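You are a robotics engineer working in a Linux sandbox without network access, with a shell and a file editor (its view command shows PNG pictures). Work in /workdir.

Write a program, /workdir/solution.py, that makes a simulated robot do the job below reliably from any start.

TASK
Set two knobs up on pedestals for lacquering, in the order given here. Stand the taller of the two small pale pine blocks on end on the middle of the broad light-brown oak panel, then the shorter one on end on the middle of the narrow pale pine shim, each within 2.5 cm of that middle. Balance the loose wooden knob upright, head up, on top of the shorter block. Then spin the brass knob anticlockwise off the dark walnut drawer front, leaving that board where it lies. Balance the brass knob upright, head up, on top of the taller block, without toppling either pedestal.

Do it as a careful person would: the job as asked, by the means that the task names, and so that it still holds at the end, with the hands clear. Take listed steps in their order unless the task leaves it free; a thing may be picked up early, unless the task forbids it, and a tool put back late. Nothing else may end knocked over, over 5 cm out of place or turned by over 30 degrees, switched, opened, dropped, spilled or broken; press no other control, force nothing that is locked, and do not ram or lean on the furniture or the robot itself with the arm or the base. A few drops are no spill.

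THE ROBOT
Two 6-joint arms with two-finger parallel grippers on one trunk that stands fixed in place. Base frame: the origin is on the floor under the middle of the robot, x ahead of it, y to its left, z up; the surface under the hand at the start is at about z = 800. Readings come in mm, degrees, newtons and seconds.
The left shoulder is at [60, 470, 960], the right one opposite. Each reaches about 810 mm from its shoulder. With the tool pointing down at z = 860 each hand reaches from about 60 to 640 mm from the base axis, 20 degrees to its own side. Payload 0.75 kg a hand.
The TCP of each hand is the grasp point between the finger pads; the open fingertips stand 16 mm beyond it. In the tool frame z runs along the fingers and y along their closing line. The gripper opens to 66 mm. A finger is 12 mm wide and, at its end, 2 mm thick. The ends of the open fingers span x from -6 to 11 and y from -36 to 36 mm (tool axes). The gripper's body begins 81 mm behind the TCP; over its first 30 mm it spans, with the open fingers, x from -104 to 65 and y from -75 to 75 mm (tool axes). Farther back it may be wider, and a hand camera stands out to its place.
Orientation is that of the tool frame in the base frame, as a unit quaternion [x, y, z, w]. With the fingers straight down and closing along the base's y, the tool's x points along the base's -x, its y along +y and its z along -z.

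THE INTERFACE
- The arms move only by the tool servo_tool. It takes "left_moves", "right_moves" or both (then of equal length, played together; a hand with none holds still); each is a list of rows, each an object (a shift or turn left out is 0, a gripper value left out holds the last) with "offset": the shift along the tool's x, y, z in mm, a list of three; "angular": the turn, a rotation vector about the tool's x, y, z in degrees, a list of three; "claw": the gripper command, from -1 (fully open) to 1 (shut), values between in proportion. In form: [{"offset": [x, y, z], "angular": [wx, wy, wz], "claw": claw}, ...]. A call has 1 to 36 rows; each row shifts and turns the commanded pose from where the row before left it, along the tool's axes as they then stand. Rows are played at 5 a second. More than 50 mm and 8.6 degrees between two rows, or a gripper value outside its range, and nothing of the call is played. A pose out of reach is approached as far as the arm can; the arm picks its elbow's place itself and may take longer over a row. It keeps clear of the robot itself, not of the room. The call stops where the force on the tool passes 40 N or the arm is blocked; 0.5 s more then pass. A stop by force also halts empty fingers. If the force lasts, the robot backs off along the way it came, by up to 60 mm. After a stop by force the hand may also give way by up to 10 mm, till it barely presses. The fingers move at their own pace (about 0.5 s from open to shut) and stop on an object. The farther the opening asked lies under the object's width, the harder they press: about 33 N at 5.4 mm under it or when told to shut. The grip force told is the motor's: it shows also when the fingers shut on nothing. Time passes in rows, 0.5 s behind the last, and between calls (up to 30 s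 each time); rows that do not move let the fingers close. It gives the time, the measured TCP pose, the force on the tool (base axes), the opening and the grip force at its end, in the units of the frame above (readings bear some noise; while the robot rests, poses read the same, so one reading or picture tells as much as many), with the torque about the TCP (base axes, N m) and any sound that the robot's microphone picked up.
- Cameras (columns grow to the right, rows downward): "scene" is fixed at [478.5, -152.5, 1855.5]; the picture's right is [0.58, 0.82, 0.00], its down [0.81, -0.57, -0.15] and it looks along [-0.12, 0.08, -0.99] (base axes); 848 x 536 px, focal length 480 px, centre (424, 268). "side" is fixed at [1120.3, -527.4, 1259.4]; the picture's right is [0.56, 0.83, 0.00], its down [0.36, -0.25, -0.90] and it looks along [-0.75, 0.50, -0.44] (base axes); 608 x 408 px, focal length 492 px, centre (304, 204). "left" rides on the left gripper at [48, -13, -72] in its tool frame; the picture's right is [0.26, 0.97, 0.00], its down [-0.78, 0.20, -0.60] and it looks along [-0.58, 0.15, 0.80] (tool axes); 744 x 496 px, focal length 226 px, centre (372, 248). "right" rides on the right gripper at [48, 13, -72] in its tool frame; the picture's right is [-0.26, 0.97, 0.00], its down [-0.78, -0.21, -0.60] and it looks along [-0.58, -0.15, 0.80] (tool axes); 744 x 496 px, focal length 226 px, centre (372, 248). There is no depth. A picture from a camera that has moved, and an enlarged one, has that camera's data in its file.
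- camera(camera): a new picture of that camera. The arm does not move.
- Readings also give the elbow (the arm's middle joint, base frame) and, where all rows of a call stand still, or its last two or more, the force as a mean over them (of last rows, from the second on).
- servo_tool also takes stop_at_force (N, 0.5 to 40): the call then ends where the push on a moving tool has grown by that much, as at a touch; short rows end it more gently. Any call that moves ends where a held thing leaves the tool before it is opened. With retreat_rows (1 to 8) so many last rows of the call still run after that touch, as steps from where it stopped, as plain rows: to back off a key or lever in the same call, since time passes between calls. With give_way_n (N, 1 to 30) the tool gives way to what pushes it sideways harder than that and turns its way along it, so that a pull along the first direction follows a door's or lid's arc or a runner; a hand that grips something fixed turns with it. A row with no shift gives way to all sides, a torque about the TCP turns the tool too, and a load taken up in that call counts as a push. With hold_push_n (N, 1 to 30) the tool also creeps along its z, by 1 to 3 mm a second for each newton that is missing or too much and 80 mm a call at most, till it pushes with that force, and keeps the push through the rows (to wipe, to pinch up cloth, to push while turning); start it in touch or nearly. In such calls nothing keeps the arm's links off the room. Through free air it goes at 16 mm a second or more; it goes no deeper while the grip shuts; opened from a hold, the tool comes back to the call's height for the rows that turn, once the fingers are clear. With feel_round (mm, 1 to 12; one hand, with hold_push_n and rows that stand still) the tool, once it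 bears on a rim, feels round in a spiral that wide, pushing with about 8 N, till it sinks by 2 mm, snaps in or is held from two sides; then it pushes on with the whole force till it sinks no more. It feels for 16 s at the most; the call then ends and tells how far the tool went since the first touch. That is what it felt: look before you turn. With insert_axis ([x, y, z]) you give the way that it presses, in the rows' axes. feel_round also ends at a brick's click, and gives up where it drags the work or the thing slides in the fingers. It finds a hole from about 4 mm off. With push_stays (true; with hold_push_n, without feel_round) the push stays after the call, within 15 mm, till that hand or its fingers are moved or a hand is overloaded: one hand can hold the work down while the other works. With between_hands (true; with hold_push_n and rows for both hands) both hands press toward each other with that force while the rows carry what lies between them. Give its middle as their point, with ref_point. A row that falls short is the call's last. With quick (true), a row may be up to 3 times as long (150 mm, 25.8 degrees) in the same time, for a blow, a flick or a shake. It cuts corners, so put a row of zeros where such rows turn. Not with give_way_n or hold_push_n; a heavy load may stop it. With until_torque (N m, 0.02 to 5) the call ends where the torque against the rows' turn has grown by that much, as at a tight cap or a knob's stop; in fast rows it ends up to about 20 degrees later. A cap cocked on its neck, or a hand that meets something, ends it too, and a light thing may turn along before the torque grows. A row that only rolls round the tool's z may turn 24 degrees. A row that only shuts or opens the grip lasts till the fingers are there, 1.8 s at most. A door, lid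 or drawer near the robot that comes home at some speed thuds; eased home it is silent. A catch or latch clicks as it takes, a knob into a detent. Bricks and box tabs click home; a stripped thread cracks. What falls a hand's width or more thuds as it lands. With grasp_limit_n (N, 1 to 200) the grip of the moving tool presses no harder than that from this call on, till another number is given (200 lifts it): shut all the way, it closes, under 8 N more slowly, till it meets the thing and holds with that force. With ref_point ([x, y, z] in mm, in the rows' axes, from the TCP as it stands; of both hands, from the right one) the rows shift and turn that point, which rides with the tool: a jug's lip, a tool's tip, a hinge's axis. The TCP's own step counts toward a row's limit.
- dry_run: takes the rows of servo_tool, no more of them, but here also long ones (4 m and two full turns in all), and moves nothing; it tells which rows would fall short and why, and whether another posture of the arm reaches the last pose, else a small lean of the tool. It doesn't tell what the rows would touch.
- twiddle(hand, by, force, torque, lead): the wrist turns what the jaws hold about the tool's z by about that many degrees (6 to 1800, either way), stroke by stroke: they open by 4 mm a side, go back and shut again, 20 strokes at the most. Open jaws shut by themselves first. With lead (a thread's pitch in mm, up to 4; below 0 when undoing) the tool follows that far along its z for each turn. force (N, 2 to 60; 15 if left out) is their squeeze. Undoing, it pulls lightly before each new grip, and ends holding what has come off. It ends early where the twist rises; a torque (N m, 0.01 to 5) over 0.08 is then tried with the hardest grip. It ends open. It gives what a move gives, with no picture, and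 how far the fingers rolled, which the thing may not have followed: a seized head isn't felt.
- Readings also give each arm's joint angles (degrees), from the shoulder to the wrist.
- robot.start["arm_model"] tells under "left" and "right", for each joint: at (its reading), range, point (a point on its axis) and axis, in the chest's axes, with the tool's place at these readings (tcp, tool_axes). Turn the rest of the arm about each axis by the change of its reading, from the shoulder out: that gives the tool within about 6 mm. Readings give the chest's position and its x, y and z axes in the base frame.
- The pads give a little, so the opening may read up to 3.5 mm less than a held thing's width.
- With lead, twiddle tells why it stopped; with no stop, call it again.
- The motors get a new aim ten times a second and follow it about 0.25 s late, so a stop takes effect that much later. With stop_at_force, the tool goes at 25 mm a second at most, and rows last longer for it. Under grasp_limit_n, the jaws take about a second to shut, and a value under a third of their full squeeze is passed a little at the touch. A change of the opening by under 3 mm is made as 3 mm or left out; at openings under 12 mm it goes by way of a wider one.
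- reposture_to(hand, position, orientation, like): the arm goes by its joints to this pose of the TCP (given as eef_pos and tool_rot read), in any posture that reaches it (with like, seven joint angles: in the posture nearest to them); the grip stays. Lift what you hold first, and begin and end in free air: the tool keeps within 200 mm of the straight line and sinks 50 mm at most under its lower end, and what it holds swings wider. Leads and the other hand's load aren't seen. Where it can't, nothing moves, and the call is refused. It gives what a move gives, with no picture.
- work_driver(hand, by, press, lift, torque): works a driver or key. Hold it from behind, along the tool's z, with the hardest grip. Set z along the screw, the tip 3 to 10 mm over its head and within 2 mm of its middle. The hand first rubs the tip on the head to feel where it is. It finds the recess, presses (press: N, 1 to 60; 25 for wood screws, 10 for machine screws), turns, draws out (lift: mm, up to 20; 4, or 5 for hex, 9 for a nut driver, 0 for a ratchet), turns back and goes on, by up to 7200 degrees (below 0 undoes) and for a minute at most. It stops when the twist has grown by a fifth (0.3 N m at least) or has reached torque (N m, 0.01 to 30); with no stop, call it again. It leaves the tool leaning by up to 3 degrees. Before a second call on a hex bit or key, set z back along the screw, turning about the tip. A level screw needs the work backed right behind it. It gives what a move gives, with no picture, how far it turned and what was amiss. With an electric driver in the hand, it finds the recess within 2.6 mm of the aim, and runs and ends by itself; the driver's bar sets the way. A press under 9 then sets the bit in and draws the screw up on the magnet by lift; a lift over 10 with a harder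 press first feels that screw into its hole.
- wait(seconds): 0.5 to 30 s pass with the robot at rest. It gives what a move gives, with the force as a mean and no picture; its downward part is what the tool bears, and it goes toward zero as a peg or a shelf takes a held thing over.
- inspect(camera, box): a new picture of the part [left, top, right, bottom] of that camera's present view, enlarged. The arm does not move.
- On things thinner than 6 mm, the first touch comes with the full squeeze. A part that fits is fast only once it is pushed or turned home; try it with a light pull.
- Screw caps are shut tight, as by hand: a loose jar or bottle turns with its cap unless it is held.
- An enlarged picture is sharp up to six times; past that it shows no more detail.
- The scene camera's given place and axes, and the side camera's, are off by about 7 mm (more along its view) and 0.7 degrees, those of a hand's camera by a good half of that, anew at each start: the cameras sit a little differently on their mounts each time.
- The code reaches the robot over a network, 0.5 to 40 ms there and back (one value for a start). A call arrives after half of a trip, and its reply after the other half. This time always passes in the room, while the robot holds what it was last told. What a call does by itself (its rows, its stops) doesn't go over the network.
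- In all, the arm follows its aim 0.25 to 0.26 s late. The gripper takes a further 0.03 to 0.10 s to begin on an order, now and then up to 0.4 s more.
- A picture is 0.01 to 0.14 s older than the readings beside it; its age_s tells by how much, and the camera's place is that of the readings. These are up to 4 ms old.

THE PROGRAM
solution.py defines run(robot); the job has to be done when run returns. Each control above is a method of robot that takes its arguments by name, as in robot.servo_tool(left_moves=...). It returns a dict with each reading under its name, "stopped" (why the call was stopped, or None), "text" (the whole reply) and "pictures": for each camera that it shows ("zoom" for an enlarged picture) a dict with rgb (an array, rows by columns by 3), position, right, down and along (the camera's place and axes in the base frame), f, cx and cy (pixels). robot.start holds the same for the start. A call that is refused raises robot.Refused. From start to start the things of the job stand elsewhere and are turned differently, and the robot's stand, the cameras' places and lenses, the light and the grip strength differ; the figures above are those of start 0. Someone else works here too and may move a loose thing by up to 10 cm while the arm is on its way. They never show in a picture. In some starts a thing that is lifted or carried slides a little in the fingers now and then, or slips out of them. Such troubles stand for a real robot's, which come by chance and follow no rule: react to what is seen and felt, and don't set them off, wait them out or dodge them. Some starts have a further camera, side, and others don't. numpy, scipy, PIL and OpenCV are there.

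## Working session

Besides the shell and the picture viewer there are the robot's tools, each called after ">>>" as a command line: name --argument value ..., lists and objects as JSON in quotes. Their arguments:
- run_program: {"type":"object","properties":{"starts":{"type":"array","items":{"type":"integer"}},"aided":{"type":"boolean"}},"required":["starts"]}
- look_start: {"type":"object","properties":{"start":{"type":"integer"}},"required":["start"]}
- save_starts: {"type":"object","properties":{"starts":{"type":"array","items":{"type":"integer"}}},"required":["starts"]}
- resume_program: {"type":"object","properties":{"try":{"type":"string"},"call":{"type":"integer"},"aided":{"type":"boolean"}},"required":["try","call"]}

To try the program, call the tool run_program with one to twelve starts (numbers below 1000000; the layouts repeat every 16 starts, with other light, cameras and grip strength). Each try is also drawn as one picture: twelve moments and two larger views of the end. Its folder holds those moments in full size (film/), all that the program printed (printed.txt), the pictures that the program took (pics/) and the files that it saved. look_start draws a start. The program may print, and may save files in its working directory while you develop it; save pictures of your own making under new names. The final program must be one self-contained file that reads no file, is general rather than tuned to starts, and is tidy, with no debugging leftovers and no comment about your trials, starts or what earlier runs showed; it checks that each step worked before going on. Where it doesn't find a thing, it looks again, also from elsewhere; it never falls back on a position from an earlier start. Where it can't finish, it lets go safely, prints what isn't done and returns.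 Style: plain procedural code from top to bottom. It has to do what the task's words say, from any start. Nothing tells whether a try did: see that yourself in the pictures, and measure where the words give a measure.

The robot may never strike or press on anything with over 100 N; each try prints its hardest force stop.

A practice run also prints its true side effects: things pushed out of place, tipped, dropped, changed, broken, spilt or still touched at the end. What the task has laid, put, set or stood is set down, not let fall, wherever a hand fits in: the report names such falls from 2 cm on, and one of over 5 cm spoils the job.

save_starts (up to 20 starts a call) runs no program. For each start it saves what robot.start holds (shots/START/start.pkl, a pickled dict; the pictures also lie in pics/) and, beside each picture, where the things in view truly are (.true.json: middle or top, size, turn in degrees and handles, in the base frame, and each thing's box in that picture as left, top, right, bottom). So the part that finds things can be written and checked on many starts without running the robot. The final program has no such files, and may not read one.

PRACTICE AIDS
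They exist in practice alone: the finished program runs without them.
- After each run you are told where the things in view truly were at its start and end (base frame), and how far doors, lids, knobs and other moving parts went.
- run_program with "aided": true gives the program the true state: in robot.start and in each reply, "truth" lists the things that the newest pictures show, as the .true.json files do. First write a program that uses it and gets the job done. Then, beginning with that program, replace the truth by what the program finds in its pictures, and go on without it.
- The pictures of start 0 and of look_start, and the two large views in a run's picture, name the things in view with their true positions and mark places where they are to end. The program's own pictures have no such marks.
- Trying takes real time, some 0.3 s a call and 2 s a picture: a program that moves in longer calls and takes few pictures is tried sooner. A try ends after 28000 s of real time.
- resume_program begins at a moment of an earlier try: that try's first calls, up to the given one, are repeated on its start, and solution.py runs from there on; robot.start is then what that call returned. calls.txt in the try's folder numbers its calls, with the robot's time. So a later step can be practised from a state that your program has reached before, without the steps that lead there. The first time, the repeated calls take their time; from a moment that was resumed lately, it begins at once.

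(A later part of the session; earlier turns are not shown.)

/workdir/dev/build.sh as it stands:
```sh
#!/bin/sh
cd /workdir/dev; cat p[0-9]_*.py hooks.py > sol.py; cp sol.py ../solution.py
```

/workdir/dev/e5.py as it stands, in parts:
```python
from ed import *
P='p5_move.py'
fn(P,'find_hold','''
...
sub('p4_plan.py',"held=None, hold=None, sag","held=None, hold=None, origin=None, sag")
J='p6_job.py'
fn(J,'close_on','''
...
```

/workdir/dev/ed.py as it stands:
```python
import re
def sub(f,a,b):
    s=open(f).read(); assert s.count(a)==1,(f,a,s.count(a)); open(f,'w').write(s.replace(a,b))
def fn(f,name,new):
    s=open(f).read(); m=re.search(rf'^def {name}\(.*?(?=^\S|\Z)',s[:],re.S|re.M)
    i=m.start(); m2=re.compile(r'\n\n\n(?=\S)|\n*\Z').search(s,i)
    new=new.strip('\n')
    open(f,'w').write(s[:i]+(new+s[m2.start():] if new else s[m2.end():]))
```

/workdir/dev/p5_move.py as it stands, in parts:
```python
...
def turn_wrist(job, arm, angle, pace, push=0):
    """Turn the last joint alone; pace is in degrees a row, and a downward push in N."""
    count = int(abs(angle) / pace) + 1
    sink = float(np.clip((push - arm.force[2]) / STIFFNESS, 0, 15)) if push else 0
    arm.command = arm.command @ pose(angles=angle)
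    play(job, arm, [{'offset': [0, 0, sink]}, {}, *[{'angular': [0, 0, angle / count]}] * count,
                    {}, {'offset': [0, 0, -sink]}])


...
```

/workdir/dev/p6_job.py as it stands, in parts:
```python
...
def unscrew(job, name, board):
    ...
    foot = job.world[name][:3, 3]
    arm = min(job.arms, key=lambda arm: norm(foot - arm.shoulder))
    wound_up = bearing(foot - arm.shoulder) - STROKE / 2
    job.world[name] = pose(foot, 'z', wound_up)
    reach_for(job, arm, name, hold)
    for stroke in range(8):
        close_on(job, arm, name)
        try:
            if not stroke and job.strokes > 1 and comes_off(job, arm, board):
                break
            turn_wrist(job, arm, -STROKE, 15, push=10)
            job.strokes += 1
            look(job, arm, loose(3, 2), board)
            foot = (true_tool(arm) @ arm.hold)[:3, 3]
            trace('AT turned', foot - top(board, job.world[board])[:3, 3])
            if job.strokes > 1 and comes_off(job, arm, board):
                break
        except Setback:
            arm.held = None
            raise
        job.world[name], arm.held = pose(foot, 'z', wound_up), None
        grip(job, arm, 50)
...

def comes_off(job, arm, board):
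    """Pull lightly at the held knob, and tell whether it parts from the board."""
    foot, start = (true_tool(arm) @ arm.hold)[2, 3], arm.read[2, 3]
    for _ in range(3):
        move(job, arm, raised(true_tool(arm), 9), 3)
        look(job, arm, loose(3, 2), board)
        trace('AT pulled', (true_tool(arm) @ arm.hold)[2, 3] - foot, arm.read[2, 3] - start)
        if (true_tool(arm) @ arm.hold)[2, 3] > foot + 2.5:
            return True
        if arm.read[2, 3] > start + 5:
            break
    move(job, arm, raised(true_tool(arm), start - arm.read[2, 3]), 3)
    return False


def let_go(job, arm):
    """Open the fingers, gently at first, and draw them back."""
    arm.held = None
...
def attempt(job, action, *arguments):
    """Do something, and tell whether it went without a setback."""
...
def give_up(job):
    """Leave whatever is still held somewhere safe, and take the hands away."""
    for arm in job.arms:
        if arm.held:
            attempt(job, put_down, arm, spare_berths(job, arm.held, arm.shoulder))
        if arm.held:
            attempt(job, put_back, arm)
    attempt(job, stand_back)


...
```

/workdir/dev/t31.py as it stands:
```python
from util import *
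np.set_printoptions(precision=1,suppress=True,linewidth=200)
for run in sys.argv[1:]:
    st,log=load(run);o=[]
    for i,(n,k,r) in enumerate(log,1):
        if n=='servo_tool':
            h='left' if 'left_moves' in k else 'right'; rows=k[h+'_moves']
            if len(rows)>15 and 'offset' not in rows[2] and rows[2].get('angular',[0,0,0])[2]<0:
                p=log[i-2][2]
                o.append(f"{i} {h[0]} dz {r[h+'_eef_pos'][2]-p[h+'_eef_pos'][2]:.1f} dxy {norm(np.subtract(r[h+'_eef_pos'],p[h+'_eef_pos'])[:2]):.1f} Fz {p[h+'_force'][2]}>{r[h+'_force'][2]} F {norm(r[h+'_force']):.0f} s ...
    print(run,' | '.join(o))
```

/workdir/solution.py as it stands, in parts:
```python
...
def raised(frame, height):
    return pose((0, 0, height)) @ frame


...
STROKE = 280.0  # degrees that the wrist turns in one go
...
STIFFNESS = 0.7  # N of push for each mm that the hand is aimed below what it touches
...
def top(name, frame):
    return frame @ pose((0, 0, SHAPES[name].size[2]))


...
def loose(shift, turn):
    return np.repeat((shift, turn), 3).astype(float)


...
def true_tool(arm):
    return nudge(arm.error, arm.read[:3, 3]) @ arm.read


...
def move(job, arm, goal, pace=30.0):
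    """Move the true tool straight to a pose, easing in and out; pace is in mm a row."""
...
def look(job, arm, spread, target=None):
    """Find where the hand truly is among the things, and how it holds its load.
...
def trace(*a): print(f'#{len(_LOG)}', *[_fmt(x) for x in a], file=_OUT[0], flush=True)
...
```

>>> run_program --starts '[306,32,18,16,5012,43,36,2,14,4,12,34]' --aided true

```text
start 306: the program ran to its end; ended at 244 s after 171 calls; force stops 0; side effects: none; picture: runs/030_start306/film.png
truly, at the start (base frame, mm): pine block middle [374.0, -308.0, 835.0], turned 158.0 degrees; oak panel middle [669.0, -125.0, 808.0], turned -114.0 degrees; pine block middle [347.0, 214.0, 825.0], turned -99.0 degrees; pine shim middle [690.0, 178.0, 807.0], turned -75.0 degrees; large oak knob middle [483.0, 273.0, 820.0], turned 144.0 degrees; walnut drawer front middle [420.0, -20.0, 810.0], turned -90.0 degrees; brass knob middle [420.0, -20.0, 836.0], turned -90.0 degrees; sanding sleeve middle [497.0, -500.0, 820.0], turned 10.0 degrees
truly, at the end (base frame, mm): pine block middle [671.0, -124.0, 851.0], turned -165.0 degrees; oak panel middle [669.0, -125.0, 808.0], turned -114.0 degrees; pine block middle [689.0, 177.0, 839.0], turned -26.0 degrees; pine shim middle [690.0, 178.0, 807.0], turned -75.0 degrees; large oak knob middle [689.0, 177.0, 884.0], turned 88.0 degrees; walnut drawer front middle [422.0, -18.0, 810.0], turned -90.0 degrees; brass knob middle [672.0, -122.0, 902.0], turned -151.0 degrees; sanding sleeve middle [474.0, -628.0, 820.0], turned 35.0 degrees; sanding sleeve middle [497.0, -500.0, 820.0], turned 10.0 degrees
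Both knobs stand on their pedestals.
real 424 cpu 41

start 32: the program ran to its end; ended at 195 s after 138 calls; force stops 0; side effects: none; picture: runs/030_start32/film.png
truly, at the start (base frame, mm): pine block middle [282.0, -327.0, 835.0], turned -104.0 degrees; oak panel middle [548.0, -342.0, 808.0], turned -98.0 degrees; pine block middle [363.0, 182.0, 825.0], turned 95.0 degrees; pine shim middle [683.0, 138.0, 807.0], turned 56.0 degrees; large oak knob middle [452.0, 206.0, 820.0], turned 59.0 degrees; walnut drawer front middle [370.0, -20.0, 810.0], turned -90.0 degrees; brass knob middle [370.0, -20.0, 836.0], turned -90.0 degrees; sanding sleeve middle [447.0, -500.0, 820.0], turned 10.0 degrees
truly, at the end (base frame, mm): pine block middle [547.0, -341.0, 851.0], turned -166.0 degrees; oak panel middle [548.0, -342.0, 808.0], turned -98.0 degrees; pine block middle [682.0, 137.0, 839.0], turned 76.0 degrees; pine shim middle [683.0, 138.0, 807.0], turned 56.0 degrees; large oak knob middle [682.0, 136.0, 884.0], turned 151.0 degrees; walnut drawer front middle [370.0, -21.0, 810.0], turned -90.0 degrees; brass knob middle [548.0, -342.0, 902.0], turned -76.0 degrees; sanding sleeve middle [424.0, -628.0, 820.0], turned 35.0 degrees; sanding sleeve middle [447.0, -500.0, 820.0], turned 10.0 degrees
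Both knobs stand on their pedestals.
real 353 cpu 32

start 18: the program ran to its end; ended at 234 s after 166 calls; force stops 0; side effects: none; picture: runs/030_start18/film.png
truly, at the start (base frame, mm): pine block middle [374.0, -308.0, 835.0], turned 158.0 degrees; oak panel middle [669.0, -125.0, 808.0], turned -114.0 degrees; pine block middle [347.0, 214.0, 825.0], turned -99.0 degrees; pine shim middle [690.0, 178.0, 807.0], turned -75.0 degrees; large oak knob middle [483.0, 273.0, 820.0], turned 144.0 degrees; walnut drawer front middle [420.0, -20.0, 810.0], turned -90.0 degrees; brass knob middle [420.0, -20.0, 836.0], turned -90.0 degrees
truly, at the end (base frame, mm): pine block middle [669.0, -124.0, 851.0], turned -165.0 degrees; oak panel middle [669.0, -125.0, 808.0], turned -114.0 degrees; pine block middle [690.0, 178.0, 839.0], turned -25.0 degrees; pine shim middle [690.0, 178.0, 807.0], turned -75.0 degrees; large oak knob middle [689.0, 177.0, 884.0], turned 88.0 degrees; walnut drawer front middle [420.0, -19.0, 810.0], turned -90.0 degrees; brass knob middle [671.0, -123.0, 902.0], turned -126.0 degrees; sanding sleeve middle [474.0, -628.0, 820.0], turned 35.0 degrees; sanding sleeve middle [497.0, -500.0, 820.0], turned 10.0 degrees
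Both knobs stand on their pedestals.
real 417 cpu 39

start 16: the program ran to its end; ended at 190 s after 137 calls; force stops 0; side effects: none; picture: runs/030_start16/film.png
truly, at the start (base frame, mm): pine block middle [282.0, -327.0, 835.0], turned -104.0 degrees; oak panel middle [548.0, -342.0, 808.0], turned -98.0 degrees; pine block middle [363.0, 182.0, 825.0], turned 95.0 degrees; pine shim middle [683.0, 138.0, 807.0], turned 56.0 degrees; large oak knob middle [452.0, 206.0, 820.0], turned 59.0 degrees; walnut drawer front middle [370.0, -20.0, 810.0], turned -90.0 degrees; brass knob middle [370.0, -20.0, 836.0], turned -90.0 degrees; sanding sleeve middle [447.0, -500.0, 820.0], turned 10.0 degrees
truly, at the end (base frame, mm): pine block middle [549.0, -342.0, 851.0], turned 149.0 degrees; oak panel middle [548.0, -342.0, 808.0], turned -98.0 degrees; pine block middle [684.0, 138.0, 839.0], turned 76.0 degrees; pine shim middle [683.0, 138.0, 807.0], turned 56.0 degrees; large oak knob middle [684.0, 137.0, 884.0], turned 150.0 degrees; walnut drawer front middle [368.0, -21.0, 810.0], turned -90.0 degrees; brass knob middle [548.0, -342.0, 902.0], turned -45.0 degrees; sanding sleeve middle [424.0, -628.0, 820.0], turned 35.0 degrees; sanding sleeve middle [447.0, -500.0, 820.0], turned 10.0 degrees
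Both knobs stand on their pedestals.
real 347 cpu 31

start 5012: the program ran to its end; ended at 236 s after 177 calls; force stops 0; side effects: none; picture: runs/030_start5012/film.png
truly, at the start (base frame, mm): pine block middle [441.0, -305.0, 835.0], turned 159.0 degrees; oak panel middle [607.0, -111.0, 808.0], turned 135.0 degrees; pine block middle [335.0, 235.0, 825.0], turned -165.0 degrees; pine shim middle [577.0, 240.0, 807.0], turned -26.0 degrees; large oak knob middle [409.0, 307.0, 820.0], turned 172.0 degrees; walnut drawer front middle [370.0, -20.0, 810.0], turned -90.0 degrees; brass knob middle [370.0, -20.0, 836.0], turned -90.0 degrees; sanding sleeve middle [447.0, -500.0, 820.0], turned 10.0 degrees
truly, at the end (base frame, mm): pine block middle [609.0, -111.0, 851.0], turned -147.0 degrees; oak panel middle [607.0, -111.0, 808.0], turned 135.0 degrees; pine block middle [577.0, 239.0, 839.0], turned 155.0 degrees; pine shim middle [577.0, 240.0, 807.0], turned -26.0 degrees; large oak knob middle [577.0, 238.0, 884.0], turned -153.0 degrees; walnut drawer front middle [370.0, -19.0, 810.0], turned -90.0 degrees; brass knob middle [609.0, -110.0, 902.0], turned -113.0 degrees; sanding sleeve middle [424.0, -628.0, 820.0], turned 35.0 degrees; sanding sleeve middle [447.0, -500.0, 820.0], turned 10.0 degrees
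Setback: the short block is not where it was.
Both knobs stand on their pedestals.
real 426 cpu 43

start 43: the program ran to its end; ended at 233 s after 162 calls; force stops 0; side effects: none; picture: runs/030_start43/film.png
truly, at the start (base frame, mm): pine block middle [385.0, -161.0, 835.0], turned 40.0 degrees; oak panel middle [566.0, -217.0, 808.0], turned -96.0 degrees; pine block middle [397.0, 234.0, 825.0], turned 68.0 degrees; pine shim middle [695.0, 202.0, 807.0], turned -161.0 degrees; large oak knob middle [469.0, 327.0, 820.0], turned -110.0 degrees; walnut drawer front middle [370.0, 30.0, 810.0], turned -90.0 degrees; brass knob middle [370.0, 30.0, 836.0], turned -90.0 degrees; sanding sleeve middle [447.0, -450.0, 820.0], turned 10.0 degrees
truly, at the end (base frame, mm): pine block middle [567.0, -215.0, 851.0], turned 28.0 degrees; oak panel middle [566.0, -217.0, 808.0], turned -96.0 degrees; pine block middle [699.0, 203.0, 839.0], turned -7.0 degrees; pine shim middle [695.0, 202.0, 807.0], turned -161.0 degrees; large oak knob middle [699.0, 202.0, 884.0], turned -26.0 degrees; walnut drawer front middle [370.0, 30.0, 810.0], turned -90.0 degrees; brass knob middle [567.0, -214.0, 902.0], turned -121.0 degrees; sanding sleeve middle [424.0, -578.0, 820.0], turned 35.0 degrees; sanding sleeve middle [447.0, -450.0, 820.0], turned 10.0 degrees
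Both knobs stand on their pedestals.
real 416 cpu 37

start 36: the program ran to its end; ended at 225 s after 164 calls; force stops 0; side effects: none; picture: runs/030_start36/film.png
truly, at the start (base frame, mm): pine block middle [441.0, -305.0, 835.0], turned 159.0 degrees; oak panel middle [607.0, -111.0, 808.0], turned 135.0 degrees; pine block middle [335.0, 235.0, 825.0], turned -165.0 degrees; pine shim middle [577.0, 240.0, 807.0], turned -26.0 degrees; large oak knob middle [409.0, 307.0, 820.0], turned 172.0 degrees; walnut drawer front middle [370.0, -20.0, 810.0], turned -90.0 degrees; brass knob middle [370.0, -20.0, 836.0], turned -90.0 degrees
truly, at the end (base frame, mm): pine block middle [607.0, -110.0, 851.0], turned 124.0 degrees; oak panel middle [607.0, -111.0, 808.0], turned 135.0 degrees; pine block middle [577.0, 240.0, 839.0], turned -115.0 degrees; pine shim middle [577.0, 240.0, 807.0], turned -26.0 degrees; large oak knob middle [577.0, 239.0, 884.0], turned -153.0 degrees; walnut drawer front middle [371.0, -19.0, 810.0], turned -90.0 degrees; brass knob middle [608.0, -111.0, 902.0], turned -101.0 degrees; sanding sleeve middle [424.0, -628.0, 820.0], turned 35.0 degrees; sanding sleeve middle [447.0, -500.0, 820.0], turned 10.0 degrees
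Both knobs stand on their pedestals.
real 413 cpu 40

start 2: the program ran to its end; ended at 236 s after 166 calls; force stops 0; side effects: none; picture: runs/030_start2/film.png
truly, at the start (base frame, mm): pine block middle [374.0, -308.0, 835.0], turned 158.0 degrees; oak panel middle [669.0, -125.0, 808.0], turned -114.0 degrees; pine block middle [347.0, 214.0, 825.0], turned -99.0 degrees; pine shim middle [690.0, 178.0, 807.0], turned -75.0 degrees; large oak knob middle [483.0, 273.0, 820.0], turned 144.0 degrees; walnut drawer front middle [420.0, -20.0, 810.0], turned -90.0 degrees; brass knob middle [420.0, -20.0, 836.0], turned -90.0 degrees
truly, at the end (base frame, mm): pine block middle [670.0, -124.0, 851.0], turned -166.0 degrees; oak panel middle [669.0, -125.0, 808.0], turned -114.0 degrees; pine block middle [690.0, 176.0, 839.0], turned -40.0 degrees; pine shim middle [690.0, 178.0, 807.0], turned -75.0 degrees; large oak knob middle [689.0, 175.0, 884.0], turned 89.0 degrees; walnut drawer front middle [421.0, -19.0, 810.0], turned -90.0 degrees; brass knob middle [670.0, -124.0, 902.0], turned -128.0 degrees; sanding sleeve middle [474.0, -628.0, 820.0], turned 35.0 degrees; sanding sleeve middle [497.0, -500.0, 820.0], turned 10.0 degrees
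Both knobs stand on their pedestals.
real 419 cpu 39

start 14: the program ran to its end; ended at 234 s after 171 calls; force stops 0; side effects: none; picture: runs/030_start14/film.png
truly, at the start (base frame, mm): pine block middle [255.0, -157.0, 835.0], turned 17.0 degrees; oak panel middle [617.0, -271.0, 808.0], turned -172.0 degrees; pine block middle [271.0, 215.0, 825.0], turned 91.0 degrees; pine shim middle [563.0, 241.0, 807.0], turned -97.0 degrees; large oak knob middle [414.0, 238.0, 820.0], turned -24.0 degrees; walnut drawer front middle [370.0, -20.0, 810.0], turned -90.0 degrees; brass knob middle [370.0, -20.0, 836.0], turned -90.0 degrees
truly, at the end (base frame, mm): pine block middle [618.0, -266.0, 851.0], turned 20.0 degrees; oak panel middle [617.0, -271.0, 808.0], turned -172.0 degrees; pine block middle [562.0, 239.0, 839.0], turned 156.0 degrees; pine shim middle [563.0, 241.0, 807.0], turned -97.0 degrees; large oak knob middle [563.0, 240.0, 884.0], turned -18.0 degrees; walnut drawer front middle [368.0, -22.0, 810.0], turned -90.0 degrees; brass knob middle [618.0, -266.0, 902.0], turned -55.0 degrees; sanding sleeve middle [424.0, -628.0, 820.0], turned 35.0 degrees; sanding sleeve middle [447.0, -500.0, 820.0], turned 10.0 degrees
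Both knobs stand on their pedestals.
real 426 cpu 39

start 4: the program ran to its end; ended at 239 s after 173 calls; force stops 0; side effects: none; picture: runs/030_start4/film.png
truly, at the start (base frame, mm): pine block middle [441.0, -305.0, 835.0], turned 159.0 degrees; oak panel middle [607.0, -111.0, 808.0], turned 135.0 degrees; pine block middle [335.0, 235.0, 825.0], turned -165.0 degrees; pine shim middle [577.0, 240.0, 807.0], turned -26.0 degrees; large oak knob middle [409.0, 307.0, 820.0], turned 172.0 degrees; walnut drawer front middle [370.0, -20.0, 810.0], turned -90.0 degrees; brass knob middle [370.0, -20.0, 836.0], turned -90.0 degrees; sanding sleeve middle [447.0, -500.0, 820.0], turned 10.0 degrees
truly, at the end (base frame, mm): pine block middle [608.0, -110.0, 851.0], turned 110.0 degrees; oak panel middle [607.0, -111.0, 808.0], turned 135.0 degrees; pine block middle [577.0, 239.0, 839.0], turned -112.0 degrees; pine shim middle [577.0, 240.0, 807.0], turned -26.0 degrees; large oak knob middle [577.0, 240.0, 884.0], turned -151.0 degrees; walnut drawer front middle [371.0, -19.0, 810.0], turned -90.0 degrees; brass knob middle [608.0, -110.0, 902.0], turned -116.0 degrees; sanding sleeve middle [424.0, -628.0, 820.0], turned 35.0 degrees; sanding sleeve middle [447.0, -500.0, 820.0], turned 10.0 degrees
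Setback: the short block is not where it was.
Both knobs stand on their pedestals.
real 440 cpu 44

start 12: the program ran to its end; ended at 222 s after 159 calls; force stops 0; side effects: none; picture: runs/030_start12/film.png
truly, at the start (base frame, mm): pine block middle [279.0, -273.0, 835.0], turned 93.0 degrees; oak panel middle [683.0, -251.0, 808.0], turned -57.0 degrees; pine block middle [387.0, 302.0, 825.0], turned -33.0 degrees; pine shim middle [554.0, 45.0, 807.0], turned -96.0 degrees; large oak knob middle [457.0, 213.0, 820.0], turned -137.0 degrees; walnut drawer front middle [370.0, -20.0, 810.0], turned -90.0 degrees; brass knob middle [370.0, -20.0, 836.0], turned -90.0 degrees; sanding sleeve middle [447.0, -500.0, 820.0], turned 10.0 degrees
truly, at the end (base frame, mm): pine block middle [685.0, -250.0, 851.0], turned 20.0 degrees; oak panel middle [683.0, -251.0, 808.0], turned -57.0 degrees; pine block middle [555.0, 44.0, 839.0], turned -116.0 degrees; pine shim middle [554.0, 45.0, 807.0], turned -96.0 degrees; large oak knob middle [555.0, 44.0, 884.0], turned -177.0 degrees; walnut drawer front middle [370.0, -20.0, 810.0], turned -90.0 degrees; brass knob middle [686.0, -251.0, 902.0], turned 4.0 degrees; sanding sleeve middle [424.0, -628.0, 820.0], turned 35.0 degrees; sanding sleeve middle [447.0, -500.0, 820.0], turned 10.0 degrees
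Both knobs stand on their pedestals.
real 402 cpu 39

start 34: the program ran to its end; ended at 239 s after 165 calls; force stops 0; side effects: none; picture: runs/030_start34/film.png
truly, at the start (base frame, mm): pine block middle [374.0, -308.0, 835.0], turned 158.0 degrees; oak panel middle [669.0, -125.0, 808.0], turned -114.0 degrees; pine block middle [347.0, 214.0, 825.0], turned -99.0 degrees; pine shim middle [690.0, 178.0, 807.0], turned -75.0 degrees; large oak knob middle [483.0, 273.0, 820.0], turned 144.0 degrees; walnut drawer front middle [420.0, -20.0, 810.0], turned -90.0 degrees; brass knob middle [420.0, -20.0, 836.0], turned -90.0 degrees
truly, at the end (base frame, mm): pine block middle [671.0, -124.0, 851.0], turned -166.0 degrees; oak panel middle [669.0, -125.0, 808.0], turned -114.0 degrees; pine block middle [689.0, 177.0, 839.0], turned -41.0 degrees; pine shim middle [690.0, 178.0, 807.0], turned -75.0 degrees; large oak knob middle [688.0, 177.0, 884.0], turned 60.0 degrees; walnut drawer front middle [421.0, -21.0, 810.0], turned -90.0 degrees; brass knob middle [672.0, -121.0, 902.0], turned -144.0 degrees; sanding sleeve middle [474.0, -628.0, 820.0], turned 35.0 degrees; sanding sleeve middle [497.0, -500.0, 820.0], turned 10.0 degrees
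Both knobs stand on their pedestals.
real 419 cpu 39
```

```bash
cd /workdir/dev; python t31.py $(cd ../runs; ls -d 030_*) | cut -c1-220; for r in ../runs/030_*; do echo $(basename $r) $(grep -E "AT pulled|RESYNC|SETBACK|TEXT" $r/trace.txt | cut -c1-80); done
```

```text
030_start12 104 r dz 2.5 dxy 0.9 Fz 6.5>6.7 F 9 sink 5 Tz -0.04 g 31.4>31.0 | 113 r dz -1.6 dxy 0.6 Fz 3.7>2.6 F 5 sink 9 Tz -0.04 g 32.3>31.4
030_start14 108 r dz -5.2 dxy 0.9 Fz 0.2>0.0 F 24 sink 14 Tz -0.04 g 31.7>28.1 | 119 r dz -2.2 dxy 0.7 Fz 4.4>0.3 F 23 sink 8 Tz -0.02 g 31.0>29.1
030_start16 106 r dz -5.4 dxy 0.6 Fz 1.8>-0.6 F 16 sink 12 Tz 0.01 g 32.1>28.1 | 117 r dz -2.6 dxy 0.4 Fz 7.0>2.9 F 3 sink 4 Tz -0.05 g 31.9>29.6
030_start18 104 r dz 2.0 dxy 2.8 Fz 4.1>5.6 F 8 sink 8 Tz -0.02 g 30.4>30.0 | 117 r dz -0.4 dxy 0.9 Fz 2.1>-0.3 F 27 sink 11 Tz -0.03 g 31.7>30.7
030_start2 106 r dz 0.6 dxy 2.3 Fz 0.3>-0.7 F 31 sink 14 Tz -0.03 g 31.0>30.2 | 117 r dz -1.2 dxy 0.4 Fz 0.3>0.5 F 32 sink 14 Tz 0.01 g 31.7>29.5
030_start306 113 r dz 1.9 dxy 1.6 Fz -1.8>-0.8 F 2 sink 15 Tz -0.01 g 31.7>31.4 | 124 r dz 0.2 dxy 2.4 Fz 0.0>0.2 F 32 sink 14 Tz 0.01 g 30.7>30.1
030_start32 110 r dz -0.9 dxy 1.9 Fz 0.0>-0.3 F 17 sink 14 Tz 0.02 g 30.1>28.3 | 119 r dz 0.5 dxy 1.1 Fz 8.3>1.8 F 11 sink 2 Tz 0.01 g 31.3>31.3
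030_start34 107 r dz 3.2 dxy 1.1 Fz -1.3>-9.9 F 37 sink 15 Tz -0.02 g 30.1>29.5 | 118 r dz -1.1 dxy 2.2 Fz -0.3>-1.1 F 23 sink 15 Tz 0.01 g 32.1>28.3
030_start36 105 r dz 2.0 dxy 0.5 Fz 4.9>7.0 F 8 sink 7 Tz 0.01 g 31.5>31.1 | 116 r dz -0.2 dxy 2.2 Fz 1.5>-0.4 F 27 sink 12 Tz -0.03 g 31.7>31.2
030_start4 114 r dz 0.9 dxy 0.7 Fz 7.2>6.1 F 8 sink 4 Tz -0.02 g 32.0>30.9 | 125 r dz 0.5 dxy 1.9 Fz 3.3>0.6 F 24 sink 10 Tz 0.01 g 31.6>31.5
030_start43 105 l dz 0.1 dxy 1.3 Fz 5.8>5.5 F 6 sink 6 Tz -0.1 g 29.4>28.6 | 114 l dz -3.9 dxy 0.2 Fz 5.2>0.4 F 7 sink 7 Tz -0.02 g 30.7>28.6
030_start5012 116 r dz 1.2 dxy 2.3 Fz 2.2>-0.6 F 24 sink 11 Tz 0.01 g 30.6>30.2 | 127 r dz -2.0 dxy 0.7 Fz 5.6>0.1 F 17 sink 6 Tz 0.04 g 32.0>30.6
030_start12 #116 AT pulled 6.17 6.49
030_start14 #31 TEXT servo_tool 40.9 (right hand out of reach, approached as far as the arm #33 RESYNC [0.9 2.1 -7.0 -1.3 6.1 1.6] #122 AT pulled 3.61 3.92
030_start16 #120 AT pulled 4.78 4.49
030_start18 #120 AT pulled 7.77 7.37
030_start2 #120 AT pulled -0 0.18 #122 AT pulled 6.83 6.86
030_start306 #127 AT pulled 8.33 8.22
030_start32 #122 AT pulled 8.13 8.01
030_start34 #121 AT pulled 13.49 13.26
030_start36 #119 AT pulled 4.19 3.87
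030_start4 #42 SETBACK the short block is not where it was #128 AT pulled 3.9 4
030_start43 #117 AT pulled 8.21 8.18
030_start5012 #42 SETBACK the short block is not where it was #130 AT pulled 4.93 4.88
```

```bash
cd /workdir/dev; python - <<'E'
from ed import *
sub('p6_job.py','''            turn_wrist(job, arm, -STROKE, 15, push=10)
            job.strokes += 1
''','''            job.strokes += 1
            turn_wrist(job, arm, -STROKE, 15, push=8)
''')
sub('p5_move.py','/ STIFFNESS, 0, 15))','/ STIFFNESS, 0, 13))')
E
cat reseat.py; ./build.sh; cat reseat.py >> ../solution.py
```

```text
_unscrew = unscrew; _n = [0]
def unscrew(job, name, board):
    mode = int(abs(job.robot.start['left_eef_pos'][0]) * 10) % 3
    _n[0] += 1
    if _n[0] > 1: return _unscrew(job, name, board)
    print('MODE', ('drop high', 'drop low', 'early pull')[mode])
    if mode == 2:
        job.strokes = 2
        return _unscrew(job, name, board)
    arm = _unscrew(job, name, board)
    if mode == 1: move(job, arm, raised(true_tool(arm), -15), 10)
    job.world[name] = true_tool(arm) @ arm.hold
    job.doubted, arm.held = name, None
    grip(job, arm, arm.gap + 14)
    trace('DROP', job.world[name][:3, 3])
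    raise Setback('dropped')
```

>>> run_program --starts '[306,34,14,43,21,37]' --aided true

```text
start 306: the program ran to its end; ended at 305 s after 212 calls; force stops 0; side effects: none; picture: runs/031_start306/film.png
truly, at the start (base frame, mm): pine block middle [374.0, -308.0, 835.0], turned 158.0 degrees; oak panel middle [669.0, -125.0, 808.0], turned -114.0 degrees; pine block middle [347.0, 214.0, 825.0], turned -99.0 degrees; pine shim middle [690.0, 178.0, 807.0], turned -75.0 degrees; large oak knob middle [483.0, 273.0, 820.0], turned 144.0 degrees; walnut drawer front middle [420.0, -20.0, 810.0], turned -90.0 degrees; brass knob middle [420.0, -20.0, 836.0], turned -90.0 degrees; sanding sleeve middle [497.0, -500.0, 820.0], turned 10.0 degrees
truly, at the end (base frame, mm): pine block middle [670.0, -123.0, 851.0], turned -165.0 degrees; oak panel middle [669.0, -125.0, 808.0], turned -114.0 degrees; pine block middle [689.0, 177.0, 839.0], turned -101.0 degrees; pine shim middle [690.0, 178.0, 807.0], turned -75.0 degrees; large oak knob middle [688.0, 175.0, 884.0], turned 86.0 degrees; walnut drawer front middle [421.0, -21.0, 810.0], turned -90.0 degrees; brass knob middle [670.0, -122.0, 902.0], turned 152.0 degrees; sanding sleeve middle [474.0, -628.0, 820.0], turned 35.0 degrees; sanding sleeve middle [497.0, -500.0, 820.0], turned 10.0 degrees
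Setback: the short block is not where it was.
MODE drop high
Setback: dropped.
Both knobs stand on their pedestals.
real 507 cpu 52

start 34: the program ran to its end; ended at 281 s after 193 calls; force stops 0; side effects: none; picture: runs/031_start34/film.png
truly, at the start (base frame, mm): pine block middle [374.0, -308.0, 835.0], turned 158.0 degrees; oak panel middle [669.0, -125.0, 808.0], turned -114.0 degrees; pine block middle [347.0, 214.0, 825.0], turned -99.0 degrees; pine shim middle [690.0, 178.0, 807.0], turned -75.0 degrees; large oak knob middle [483.0, 273.0, 820.0], turned 144.0 degrees; walnut drawer front middle [420.0, -20.0, 810.0], turned -90.0 degrees; brass knob middle [420.0, -20.0, 836.0], turned -90.0 degrees
truly, at the end (base frame, mm): pine block middle [668.0, -123.0, 851.0], turned -166.0 degrees; oak panel middle [669.0, -125.0, 808.0], turned -114.0 degrees; pine block middle [691.0, 177.0, 839.0], turned -41.0 degrees; pine shim middle [690.0, 178.0, 807.0], turned -75.0 degrees; large oak knob middle [690.0, 179.0, 884.0], turned 60.0 degrees; walnut drawer front middle [421.0, -20.0, 810.0], turned -90.0 degrees; brass knob middle [670.0, -122.0, 902.0], turned 172.0 degrees; sanding sleeve middle [474.0, -628.0, 820.0], turned 35.0 degrees; sanding sleeve middle [497.0, -500.0, 820.0], turned 10.0 degrees
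MODE drop low
Setback: dropped.
Both knobs stand on their pedestals.
real 463 cpu 45

start 14: the program ran to its end; ended at 157 s after 118 calls; force stops 10, the hardest at 40 N; side effects: knob front was pushed out of place; knob front/cap is still touched; picture: runs/031_start14/film.png
truly, at the start (base frame, mm): pine block middle [255.0, -157.0, 835.0], turned 17.0 degrees; oak panel middle [617.0, -271.0, 808.0], turned -172.0 degrees; pine block middle [271.0, 215.0, 825.0], turned 91.0 degrees; pine shim middle [563.0, 241.0, 807.0], turned -97.0 degrees; large oak knob middle [414.0, 238.0, 820.0], turned -24.0 degrees; walnut drawer front middle [370.0, -20.0, 810.0], turned -90.0 degrees; brass knob middle [370.0, -20.0, 836.0], turned -90.0 degrees
truly, at the end (base frame, mm): pine block middle [617.0, -270.0, 851.0], turned 20.0 degrees; oak panel middle [617.0, -271.0, 808.0], turned -172.0 degrees; pine block middle [565.0, 239.0, 839.0], turned 155.0 degrees; pine shim middle [563.0, 241.0, 807.0], turned -97.0 degrees; large oak knob middle [566.0, 239.0, 884.0], turned -18.0 degrees; walnut drawer front middle [346.0, -58.0, 904.0], turned -78.0 degrees; brass knob middle [352.0, -54.0, 930.0], turned -78.0 degrees
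MODE early pull
Setback: the right arm was stopped: stopped in row 6 (right hand): the force on the tool passed its limit at 40 N (the readings are from after the stop); the commanded pose is now the measured one.
Setback: the right arm was stopped: stopped in row 3 (right hand): the force on the tool passed its limit at 40 N (the readings are from after the stop); the commanded pose is now the measured one.
Setback: the right arm was stopped: stopped in row 4 (right hand): the force on the tool passed its limit at 40 N (the readings are from after the stop); the commanded pose is now the measured one.
Setback: the right arm was stopped: stopped in row 4 (right hand): the force on the tool passed its limit at 40 N (the readings are from after the stop); the commanded pose is now the measured one.
Setback: the right arm was stopped: stopped in row 4 (right hand): the force on the tool passed its limit at 40 N (the readings are from after the stop); the commanded pose is now the measured one.
Setback: the right arm was stopped: stopped in row 4 (right hand): the force on the tool passed its limit at 40 N (the readings are from after the stop); the commanded pose is now the measured one.
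Setback: the right arm was stopped: stopped in row 4 (right hand): the force on the tool passed its limit at 40 N (the readings are from after the stop); the commanded pose is now the measured one.
Setback: the right arm was stopped: stopped in row 5 (right hand): the force on the tool passed its limit at 40 N (the readings are from after the stop); the commanded pose is now the measured one.
Setback: the right arm was stopped: stopped in row 3 (right hand): the force on the tool passed its limit at 40 N (the readings are from after the stop); the commanded pose is now the measured one.
Setback: the right arm was stopped: stopped in row 6 (right hand): the force on the tool passed its limit at 40 N (the readings are from after the stop); the commanded pose is now the measured one.
Not done: the brass knob on the tall block.
real 270 cpu 24

start 43: the program ran to its end; ended at 246 s after 175 calls; force stops 0; side effects: none; picture: runs/031_start43/film.png
truly, at the start (base frame, mm): pine block middle [385.0, -161.0, 835.0], turned 40.0 degrees; oak panel middle [566.0, -217.0, 808.0], turned -96.0 degrees; pine block middle [397.0, 234.0, 825.0], turned 68.0 degrees; pine shim middle [695.0, 202.0, 807.0], turned -161.0 degrees; large oak knob middle [469.0, 327.0, 820.0], turned -110.0 degrees; walnut drawer front middle [370.0, 30.0, 810.0], turned -90.0 degrees; brass knob middle [370.0, 30.0, 836.0], turned -90.0 degrees; sanding sleeve middle [447.0, -450.0, 820.0], turned 10.0 degrees
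truly, at the end (base frame, mm): pine block middle [566.0, -216.0, 851.0], turned 28.0 degrees; oak panel middle [566.0, -217.0, 808.0], turned -96.0 degrees; pine block middle [698.0, 203.0, 839.0], turned -6.0 degrees; pine shim middle [695.0, 202.0, 807.0], turned -161.0 degrees; large oak knob middle [698.0, 203.0, 884.0], turned -24.0 degrees; walnut drawer front middle [363.0, 39.0, 810.0], turned -90.0 degrees; brass knob middle [567.0, -216.0, 902.0], turned -74.0 degrees; sanding sleeve middle [424.0, -578.0, 820.0], turned 35.0 degrees; sanding sleeve middle [447.0, -450.0, 820.0], turned 10.0 degrees
MODE early pull
Both knobs stand on their pedestals.
real 423 cpu 39

start 21: the program ran to its end; ended at 220 s after 158 calls; force stops 0; side effects: none; picture: runs/031_start21/film.png
truly, at the start (base frame, mm): pine block middle [286.0, -327.0, 835.0], turned -44.0 degrees; oak panel middle [478.0, -363.0, 808.0], turned 103.0 degrees; pine block middle [327.0, 127.0, 825.0], turned 164.0 degrees; pine shim middle [671.0, 127.0, 807.0], turned 13.0 degrees; large oak knob middle [433.0, 197.0, 820.0], turned -63.0 degrees; walnut drawer front middle [370.0, -70.0, 810.0], turned -90.0 degrees; brass knob middle [370.0, -70.0, 836.0], turned -90.0 degrees
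truly, at the end (base frame, mm): pine block middle [478.0, -363.0, 851.0], turned -76.0 degrees; oak panel middle [478.0, -363.0, 808.0], turned 103.0 degrees; pine block middle [671.0, 127.0, 839.0], turned -120.0 degrees; pine shim middle [671.0, 127.0, 807.0], turned 13.0 degrees; large oak knob middle [671.0, 127.0, 884.0], turned -93.0 degrees; walnut drawer front middle [366.0, -72.0, 810.0], turned -90.0 degrees; brass knob middle [477.0, -362.0, 902.0], turned -150.0 degrees; sanding sleeve middle [447.0, -550.0, 820.0], turned 10.0 degrees; sanding sleeve middle [424.0, -678.0, 820.0], turned 35.0 degrees
MODE drop low
Setback: dropped.
Both knobs stand on their pedestals.
real 373 cpu 37

start 37: the program ran to its end; ended at 223 s after 163 calls; force stops 0; side effects: none; picture: runs/031_start37/film.png
truly, at the start (base frame, mm): pine block middle [286.0, -327.0, 835.0], turned -44.0 degrees; oak panel middle [478.0, -363.0, 808.0], turned 103.0 degrees; pine block middle [327.0, 127.0, 825.0], turned 164.0 degrees; pine shim middle [671.0, 127.0, 807.0], turned 13.0 degrees; large oak knob middle [433.0, 197.0, 820.0], turned -63.0 degrees; walnut drawer front middle [370.0, -70.0, 810.0], turned -90.0 degrees; brass knob middle [370.0, -70.0, 836.0], turned -90.0 degrees
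truly, at the end (base frame, mm): pine block middle [480.0, -364.0, 851.0], turned -73.0 degrees; oak panel middle [478.0, -363.0, 808.0], turned 103.0 degrees; pine block middle [677.0, 121.0, 839.0], turned -121.0 degrees; pine shim middle [671.0, 127.0, 807.0], turned 13.0 degrees; large oak knob middle [677.0, 120.0, 884.0], turned 11.0 degrees; walnut drawer front middle [369.0, -73.0, 810.0], turned -90.0 degrees; brass knob middle [481.0, -363.0, 902.0], turned -149.0 degrees; sanding sleeve middle [447.0, -550.0, 820.0], turned 10.0 degrees; sanding sleeve middle [424.0, -678.0, 820.0], turned 35.0 degrees
MODE drop high
Setback: dropped.
Both knobs stand on their pedestals.
real 382 cpu 38
```

```bash
cd /workdir/dev; ./build.sh; grep -v joints ../runs/031_start14/trace.txt | tail -45 | cut -c1-210
```

```text
#91 board shim 0.88
#94 pieces set() ((woode 0.02 (561 239 904) 175) (woode 0.65 (560 239 864) 0) (short 0.17 (616 -281 816) 0) (short 0.35 (559 238 814) 0) (tall  0.65 (610 -271 816) 0) (brass 0.63 (364 -20 820) 0))
#94 WORLD {drawe:[363.6 -19.6 800.0 0.0] panel:[610.0 -272.0 800.0 0.0] shim:[558.0 240.3 800.0 0.0] tall :[609.7 -271.0 816.0 0.0] short:[559.4 238.5 814.0 0.0] woode:[559.8 238.9 864.0 0.0] brass:[363.5 -19.7
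#95 move r 19 [363.5 -19.7 908.1] miss [-1.8 2.0 0.0] 1.69 F [-14.3 -24.5 -4.1] g 65.9
#96 look brass knob [-5.6 -1.4 0.5] [-0.7 0.5 1.5] {drawe:1 panel:0.91 brass:1}
#97 move r 4 [363.5 -19.7 880.1] miss [0.4 1.4 2.2] 0.77 F [0.3 3.2 6.3] g 65.9
#98 look brass knob [-5.4 -1.5 0.5] [-0.6 0.5 1.5] {drawe:1 panel:0.89 brass:1}
#99 move r 3 [363.5 -19.7 862.1] miss [0.5 -1.1 -0.8] 0.13 F [1.2 1.5 5.5] g 65.9
#100 look brass knob [-5.5 -1.3 0.4] [-0.6 0.4 1.5] {drawe:1 panel:0.62 brass:1}
#100 AT grasp [-2.0 0.2 -12.9]
#101 move r 3 [363.5 -19.7 848.1] miss [0.7 0.1 0.3] 0.31 F [2.7 3.2 5.6] g 65.9
#102 look brass knob [-5.2 -1.4 0.6] [-0.6 0.4 1.4] {drawe:1 panel:0.75 brass:1}
#102 AT grasp [-1.0 0.8 -0.0]
#103 closed 30.6
#104 move r 5 [363.9 -20.2 854.9] miss [-1.8 -2.6 -7.0] 1.14 F [-5.0 -7.7 -14.1] g 30.6
#105 hold {brass knob:0.88} [1.4 0.2 27.2] moved [0.3 1.0 -0.9] [-0.7 0.5 0.2]
#105 hold {brass knob:0.95} [2.2 0.3 25.0] moved [1.1 1.1 -3.2] [-0.3 0.5 0.7]
#105 look drawer front [-3.8 0.9 -1.6] [0.0 0.1 1.4] {drawe:1}
#105 AT pulled 2.82 1.97
#106 move r 4 [363.6 -21.4 865.6] miss [-2.4 -2.4 -14.0] 1.44 F [-2.3 -3.2 -17.5] g 30.6
#106 place drawer front [329.5 -53.1 845.0] 0.87 [57.2 46.4 68.4 -0.3 64.3 0.3]
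#107 move r 2 [361.3 -23.8 881.7] miss [-1.4 -2.2 -13.8] 1.74 F [2.7 3.8 -21.3] g 30.6
#108 TEXT servo_tool 141.1 (stopped in row 6 (right hand): the force on the tool passed its limit at 40 N (the readings are from after the stop); the commanded pose is now the measured one) stopped in row 6 (ri
#108 SETBACK the right arm was stopped: stopped in row 6 (right hand): the force on the tool passed its limit at 40 N (the readings are from after the stop); the commanded pose is now the measured one
#109 move r 7 [355.1 -29.2 950.0] miss [0.2 -0.3 -21.0] 2.32 F [-3.1 -4.4 -18.7] g 30.6
#109 RESYNC [0.0 -4.3 0.5 0.0 -0.3 -0.2]
#110 TEXT servo_tool 144.2 (stopped in row 3 (right hand): the force on the tool passed its limit at 40 N (the readings are from after the stop); the commanded pose is now the measured one) stopped in row 3 (ri
#110 SETBACK the right arm was stopped: stopped in row 3 (right hand): the force on the tool passed its limit at 40 N (the readings are from after the stop); the commanded pose is now the measured one
#111 TEXT servo_tool 145.8 (stopped in row 4 (right hand): the force on the tool passed its limit at 40 N (the readings are from after the stop); the commanded pose is now the measured one) stopped in row 4 (ri
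#111 SETBACK the right arm was stopped: stopped in row 4 (right hand): the force on the tool passed its limit at 40 N (the readings are from after the stop); the commanded pose is now the measured one
#112 TEXT servo_tool 147.1 (stopped in row 4 (right hand): the force on the tool passed its limit at 40 N (the readings are from after the stop); the commanded pose is now the measured one) stopped in row 4 (ri
#112 SETBACK the right arm was stopped: stopped in row 4 (right hand): the force on the tool passed its limit at 40 N (the readings are from after the stop); the commanded pose is now the measured one
#113 TEXT servo_tool 148.6 (stopped in row 4 (right hand): the force on the tool passed its limit at 40 N (the readings are from after the stop); the commanded pose is now the measured one) stopped in row 4 (ri
#113 SETBACK the right arm was stopped: stopped in row 4 (right hand): the force on the tool passed its limit at 40 N (the readings are from after the stop); the commanded pose is now the measured one
#114 TEXT servo_tool 149.8 (stopped in row 4 (right hand): the force on the tool passed its limit at 40 N (the readings are from after the stop); the commanded pose is now the measured one) stopped in row 4 (ri
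#114 SETBACK the right arm was stopped: stopped in row 4 (right hand): the force on the tool passed its limit at 40 N (the readings are from after the stop); the commanded pose is now the measured one
#115 TEXT servo_tool 151.4 (stopped in row 4 (right hand): the force on the tool passed its limit at 40 N (the readings are from after the stop); the commanded pose is now the measured one) stopped in row 4 (ri
#115 SETBACK the right arm was stopped: stopped in row 4 (right hand): the force on the tool passed its limit at 40 N (the readings are from after the stop); the commanded pose is now the measured one
#115 place drawer front [329.5 -53.1 845.0] 0.87 [57.2 46.4 68.4 -0.3 64.3 0.3]
#116 TEXT servo_tool 153.3 (stopped in row 5 (right hand): the force on the tool passed its limit at 40 N (the readings are from after the stop); the commanded pose is now the measured one) stopped in row 5 (ri
#116 SETBACK the right arm was stopped: stopped in row 5 (right hand): the force on the tool passed its limit at 40 N (the readings are from after the stop); the commanded pose is now the measured one
#117 TEXT servo_tool 154.8 (stopped in row 3 (right hand): the force on the tool passed its limit at 40 N (the readings are from after the stop); the commanded pose is now the measured one) stopped in row 3 (ri
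#117 SETBACK the right arm was stopped: stopped in row 3 (right hand): the force on the tool passed its limit at 40 N (the readings are from after the stop); the commanded pose is now the measured one
#118 TEXT servo_tool 156.8 (stopped in row 6 (right hand): the force on the tool passed its limit at 40 N (the readings are from after the stop); the commanded pose is now the measured one) stopped in row 6 (ri
#118 SETBACK the right arm was stopped: stopped in row 6 (right hand): the force on the tool passed its limit at 40 N (the readings are from after the stop); the commanded pose is now the measured one
```

```bash
cd /workdir/dev; python - <<'E'
from ed import *
fn('p6_job.py','comes_off','''
def comes_off(job, arm, board):
    """Lift the held knob little by little, and tell whether a clear gap opens under it.
    If the hand rises without that, it goes back down."""
    start = arm.read[2, 3]
    for _ in range(6):
        move(job, arm, raised(true_tool(arm), 9), 3)
        look(job, arm, loose(3, 2), board)
        gap = (true_tool(arm) @ arm.hold - top(board, job.world[board]))[2, 3]
        trace('AT pulled', gap, arm.read[2, 3] - start, arm.force)
        if gap > 12:
            return True
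        if arm.read[2, 3] - start > gap + 4:
            break
    move(job, arm, raised(true_tool(arm), start - arm.read[2, 3]), 3)
    return False
''')
sub('p6_job.py','''        if arm.held:
            attempt(job, put_back, arm)
''','''        for _ in range(3):
            if arm.held:
                attempt(job, put_back, arm)
''')
E
grep -n "strokes\|push=" p6_job.py; ./build.sh; sed 's/^    mode = .*/    mode = 2/' reseat.py >> ../solution.py; python -c "import sol"; tail -16 ../solution.py | head -8
```

```text
56:    """Spin a knob off its board in long strokes of the wrist, and end holding it.
68:            if not stroke and job.strokes > 1 and comes_off(job, arm, board):
70:            job.strokes += 1
71:            turn_wrist(job, arm, -STROKE, 15, push=8)
75:            if job.strokes > 1 and comes_off(job, arm, board):
241:                          world={}, last={}, outset={}, doubted=None, scene=None, strokes=0,
_unscrew = unscrew; _n = [0]
def unscrew(job, name, board):
    mode = 2
    _n[0] += 1
    if _n[0] > 1: return _unscrew(job, name, board)
    print('MODE', ('drop high', 'drop low', 'early pull')[mode])
    if mode == 2:
        job.strokes = 2
```

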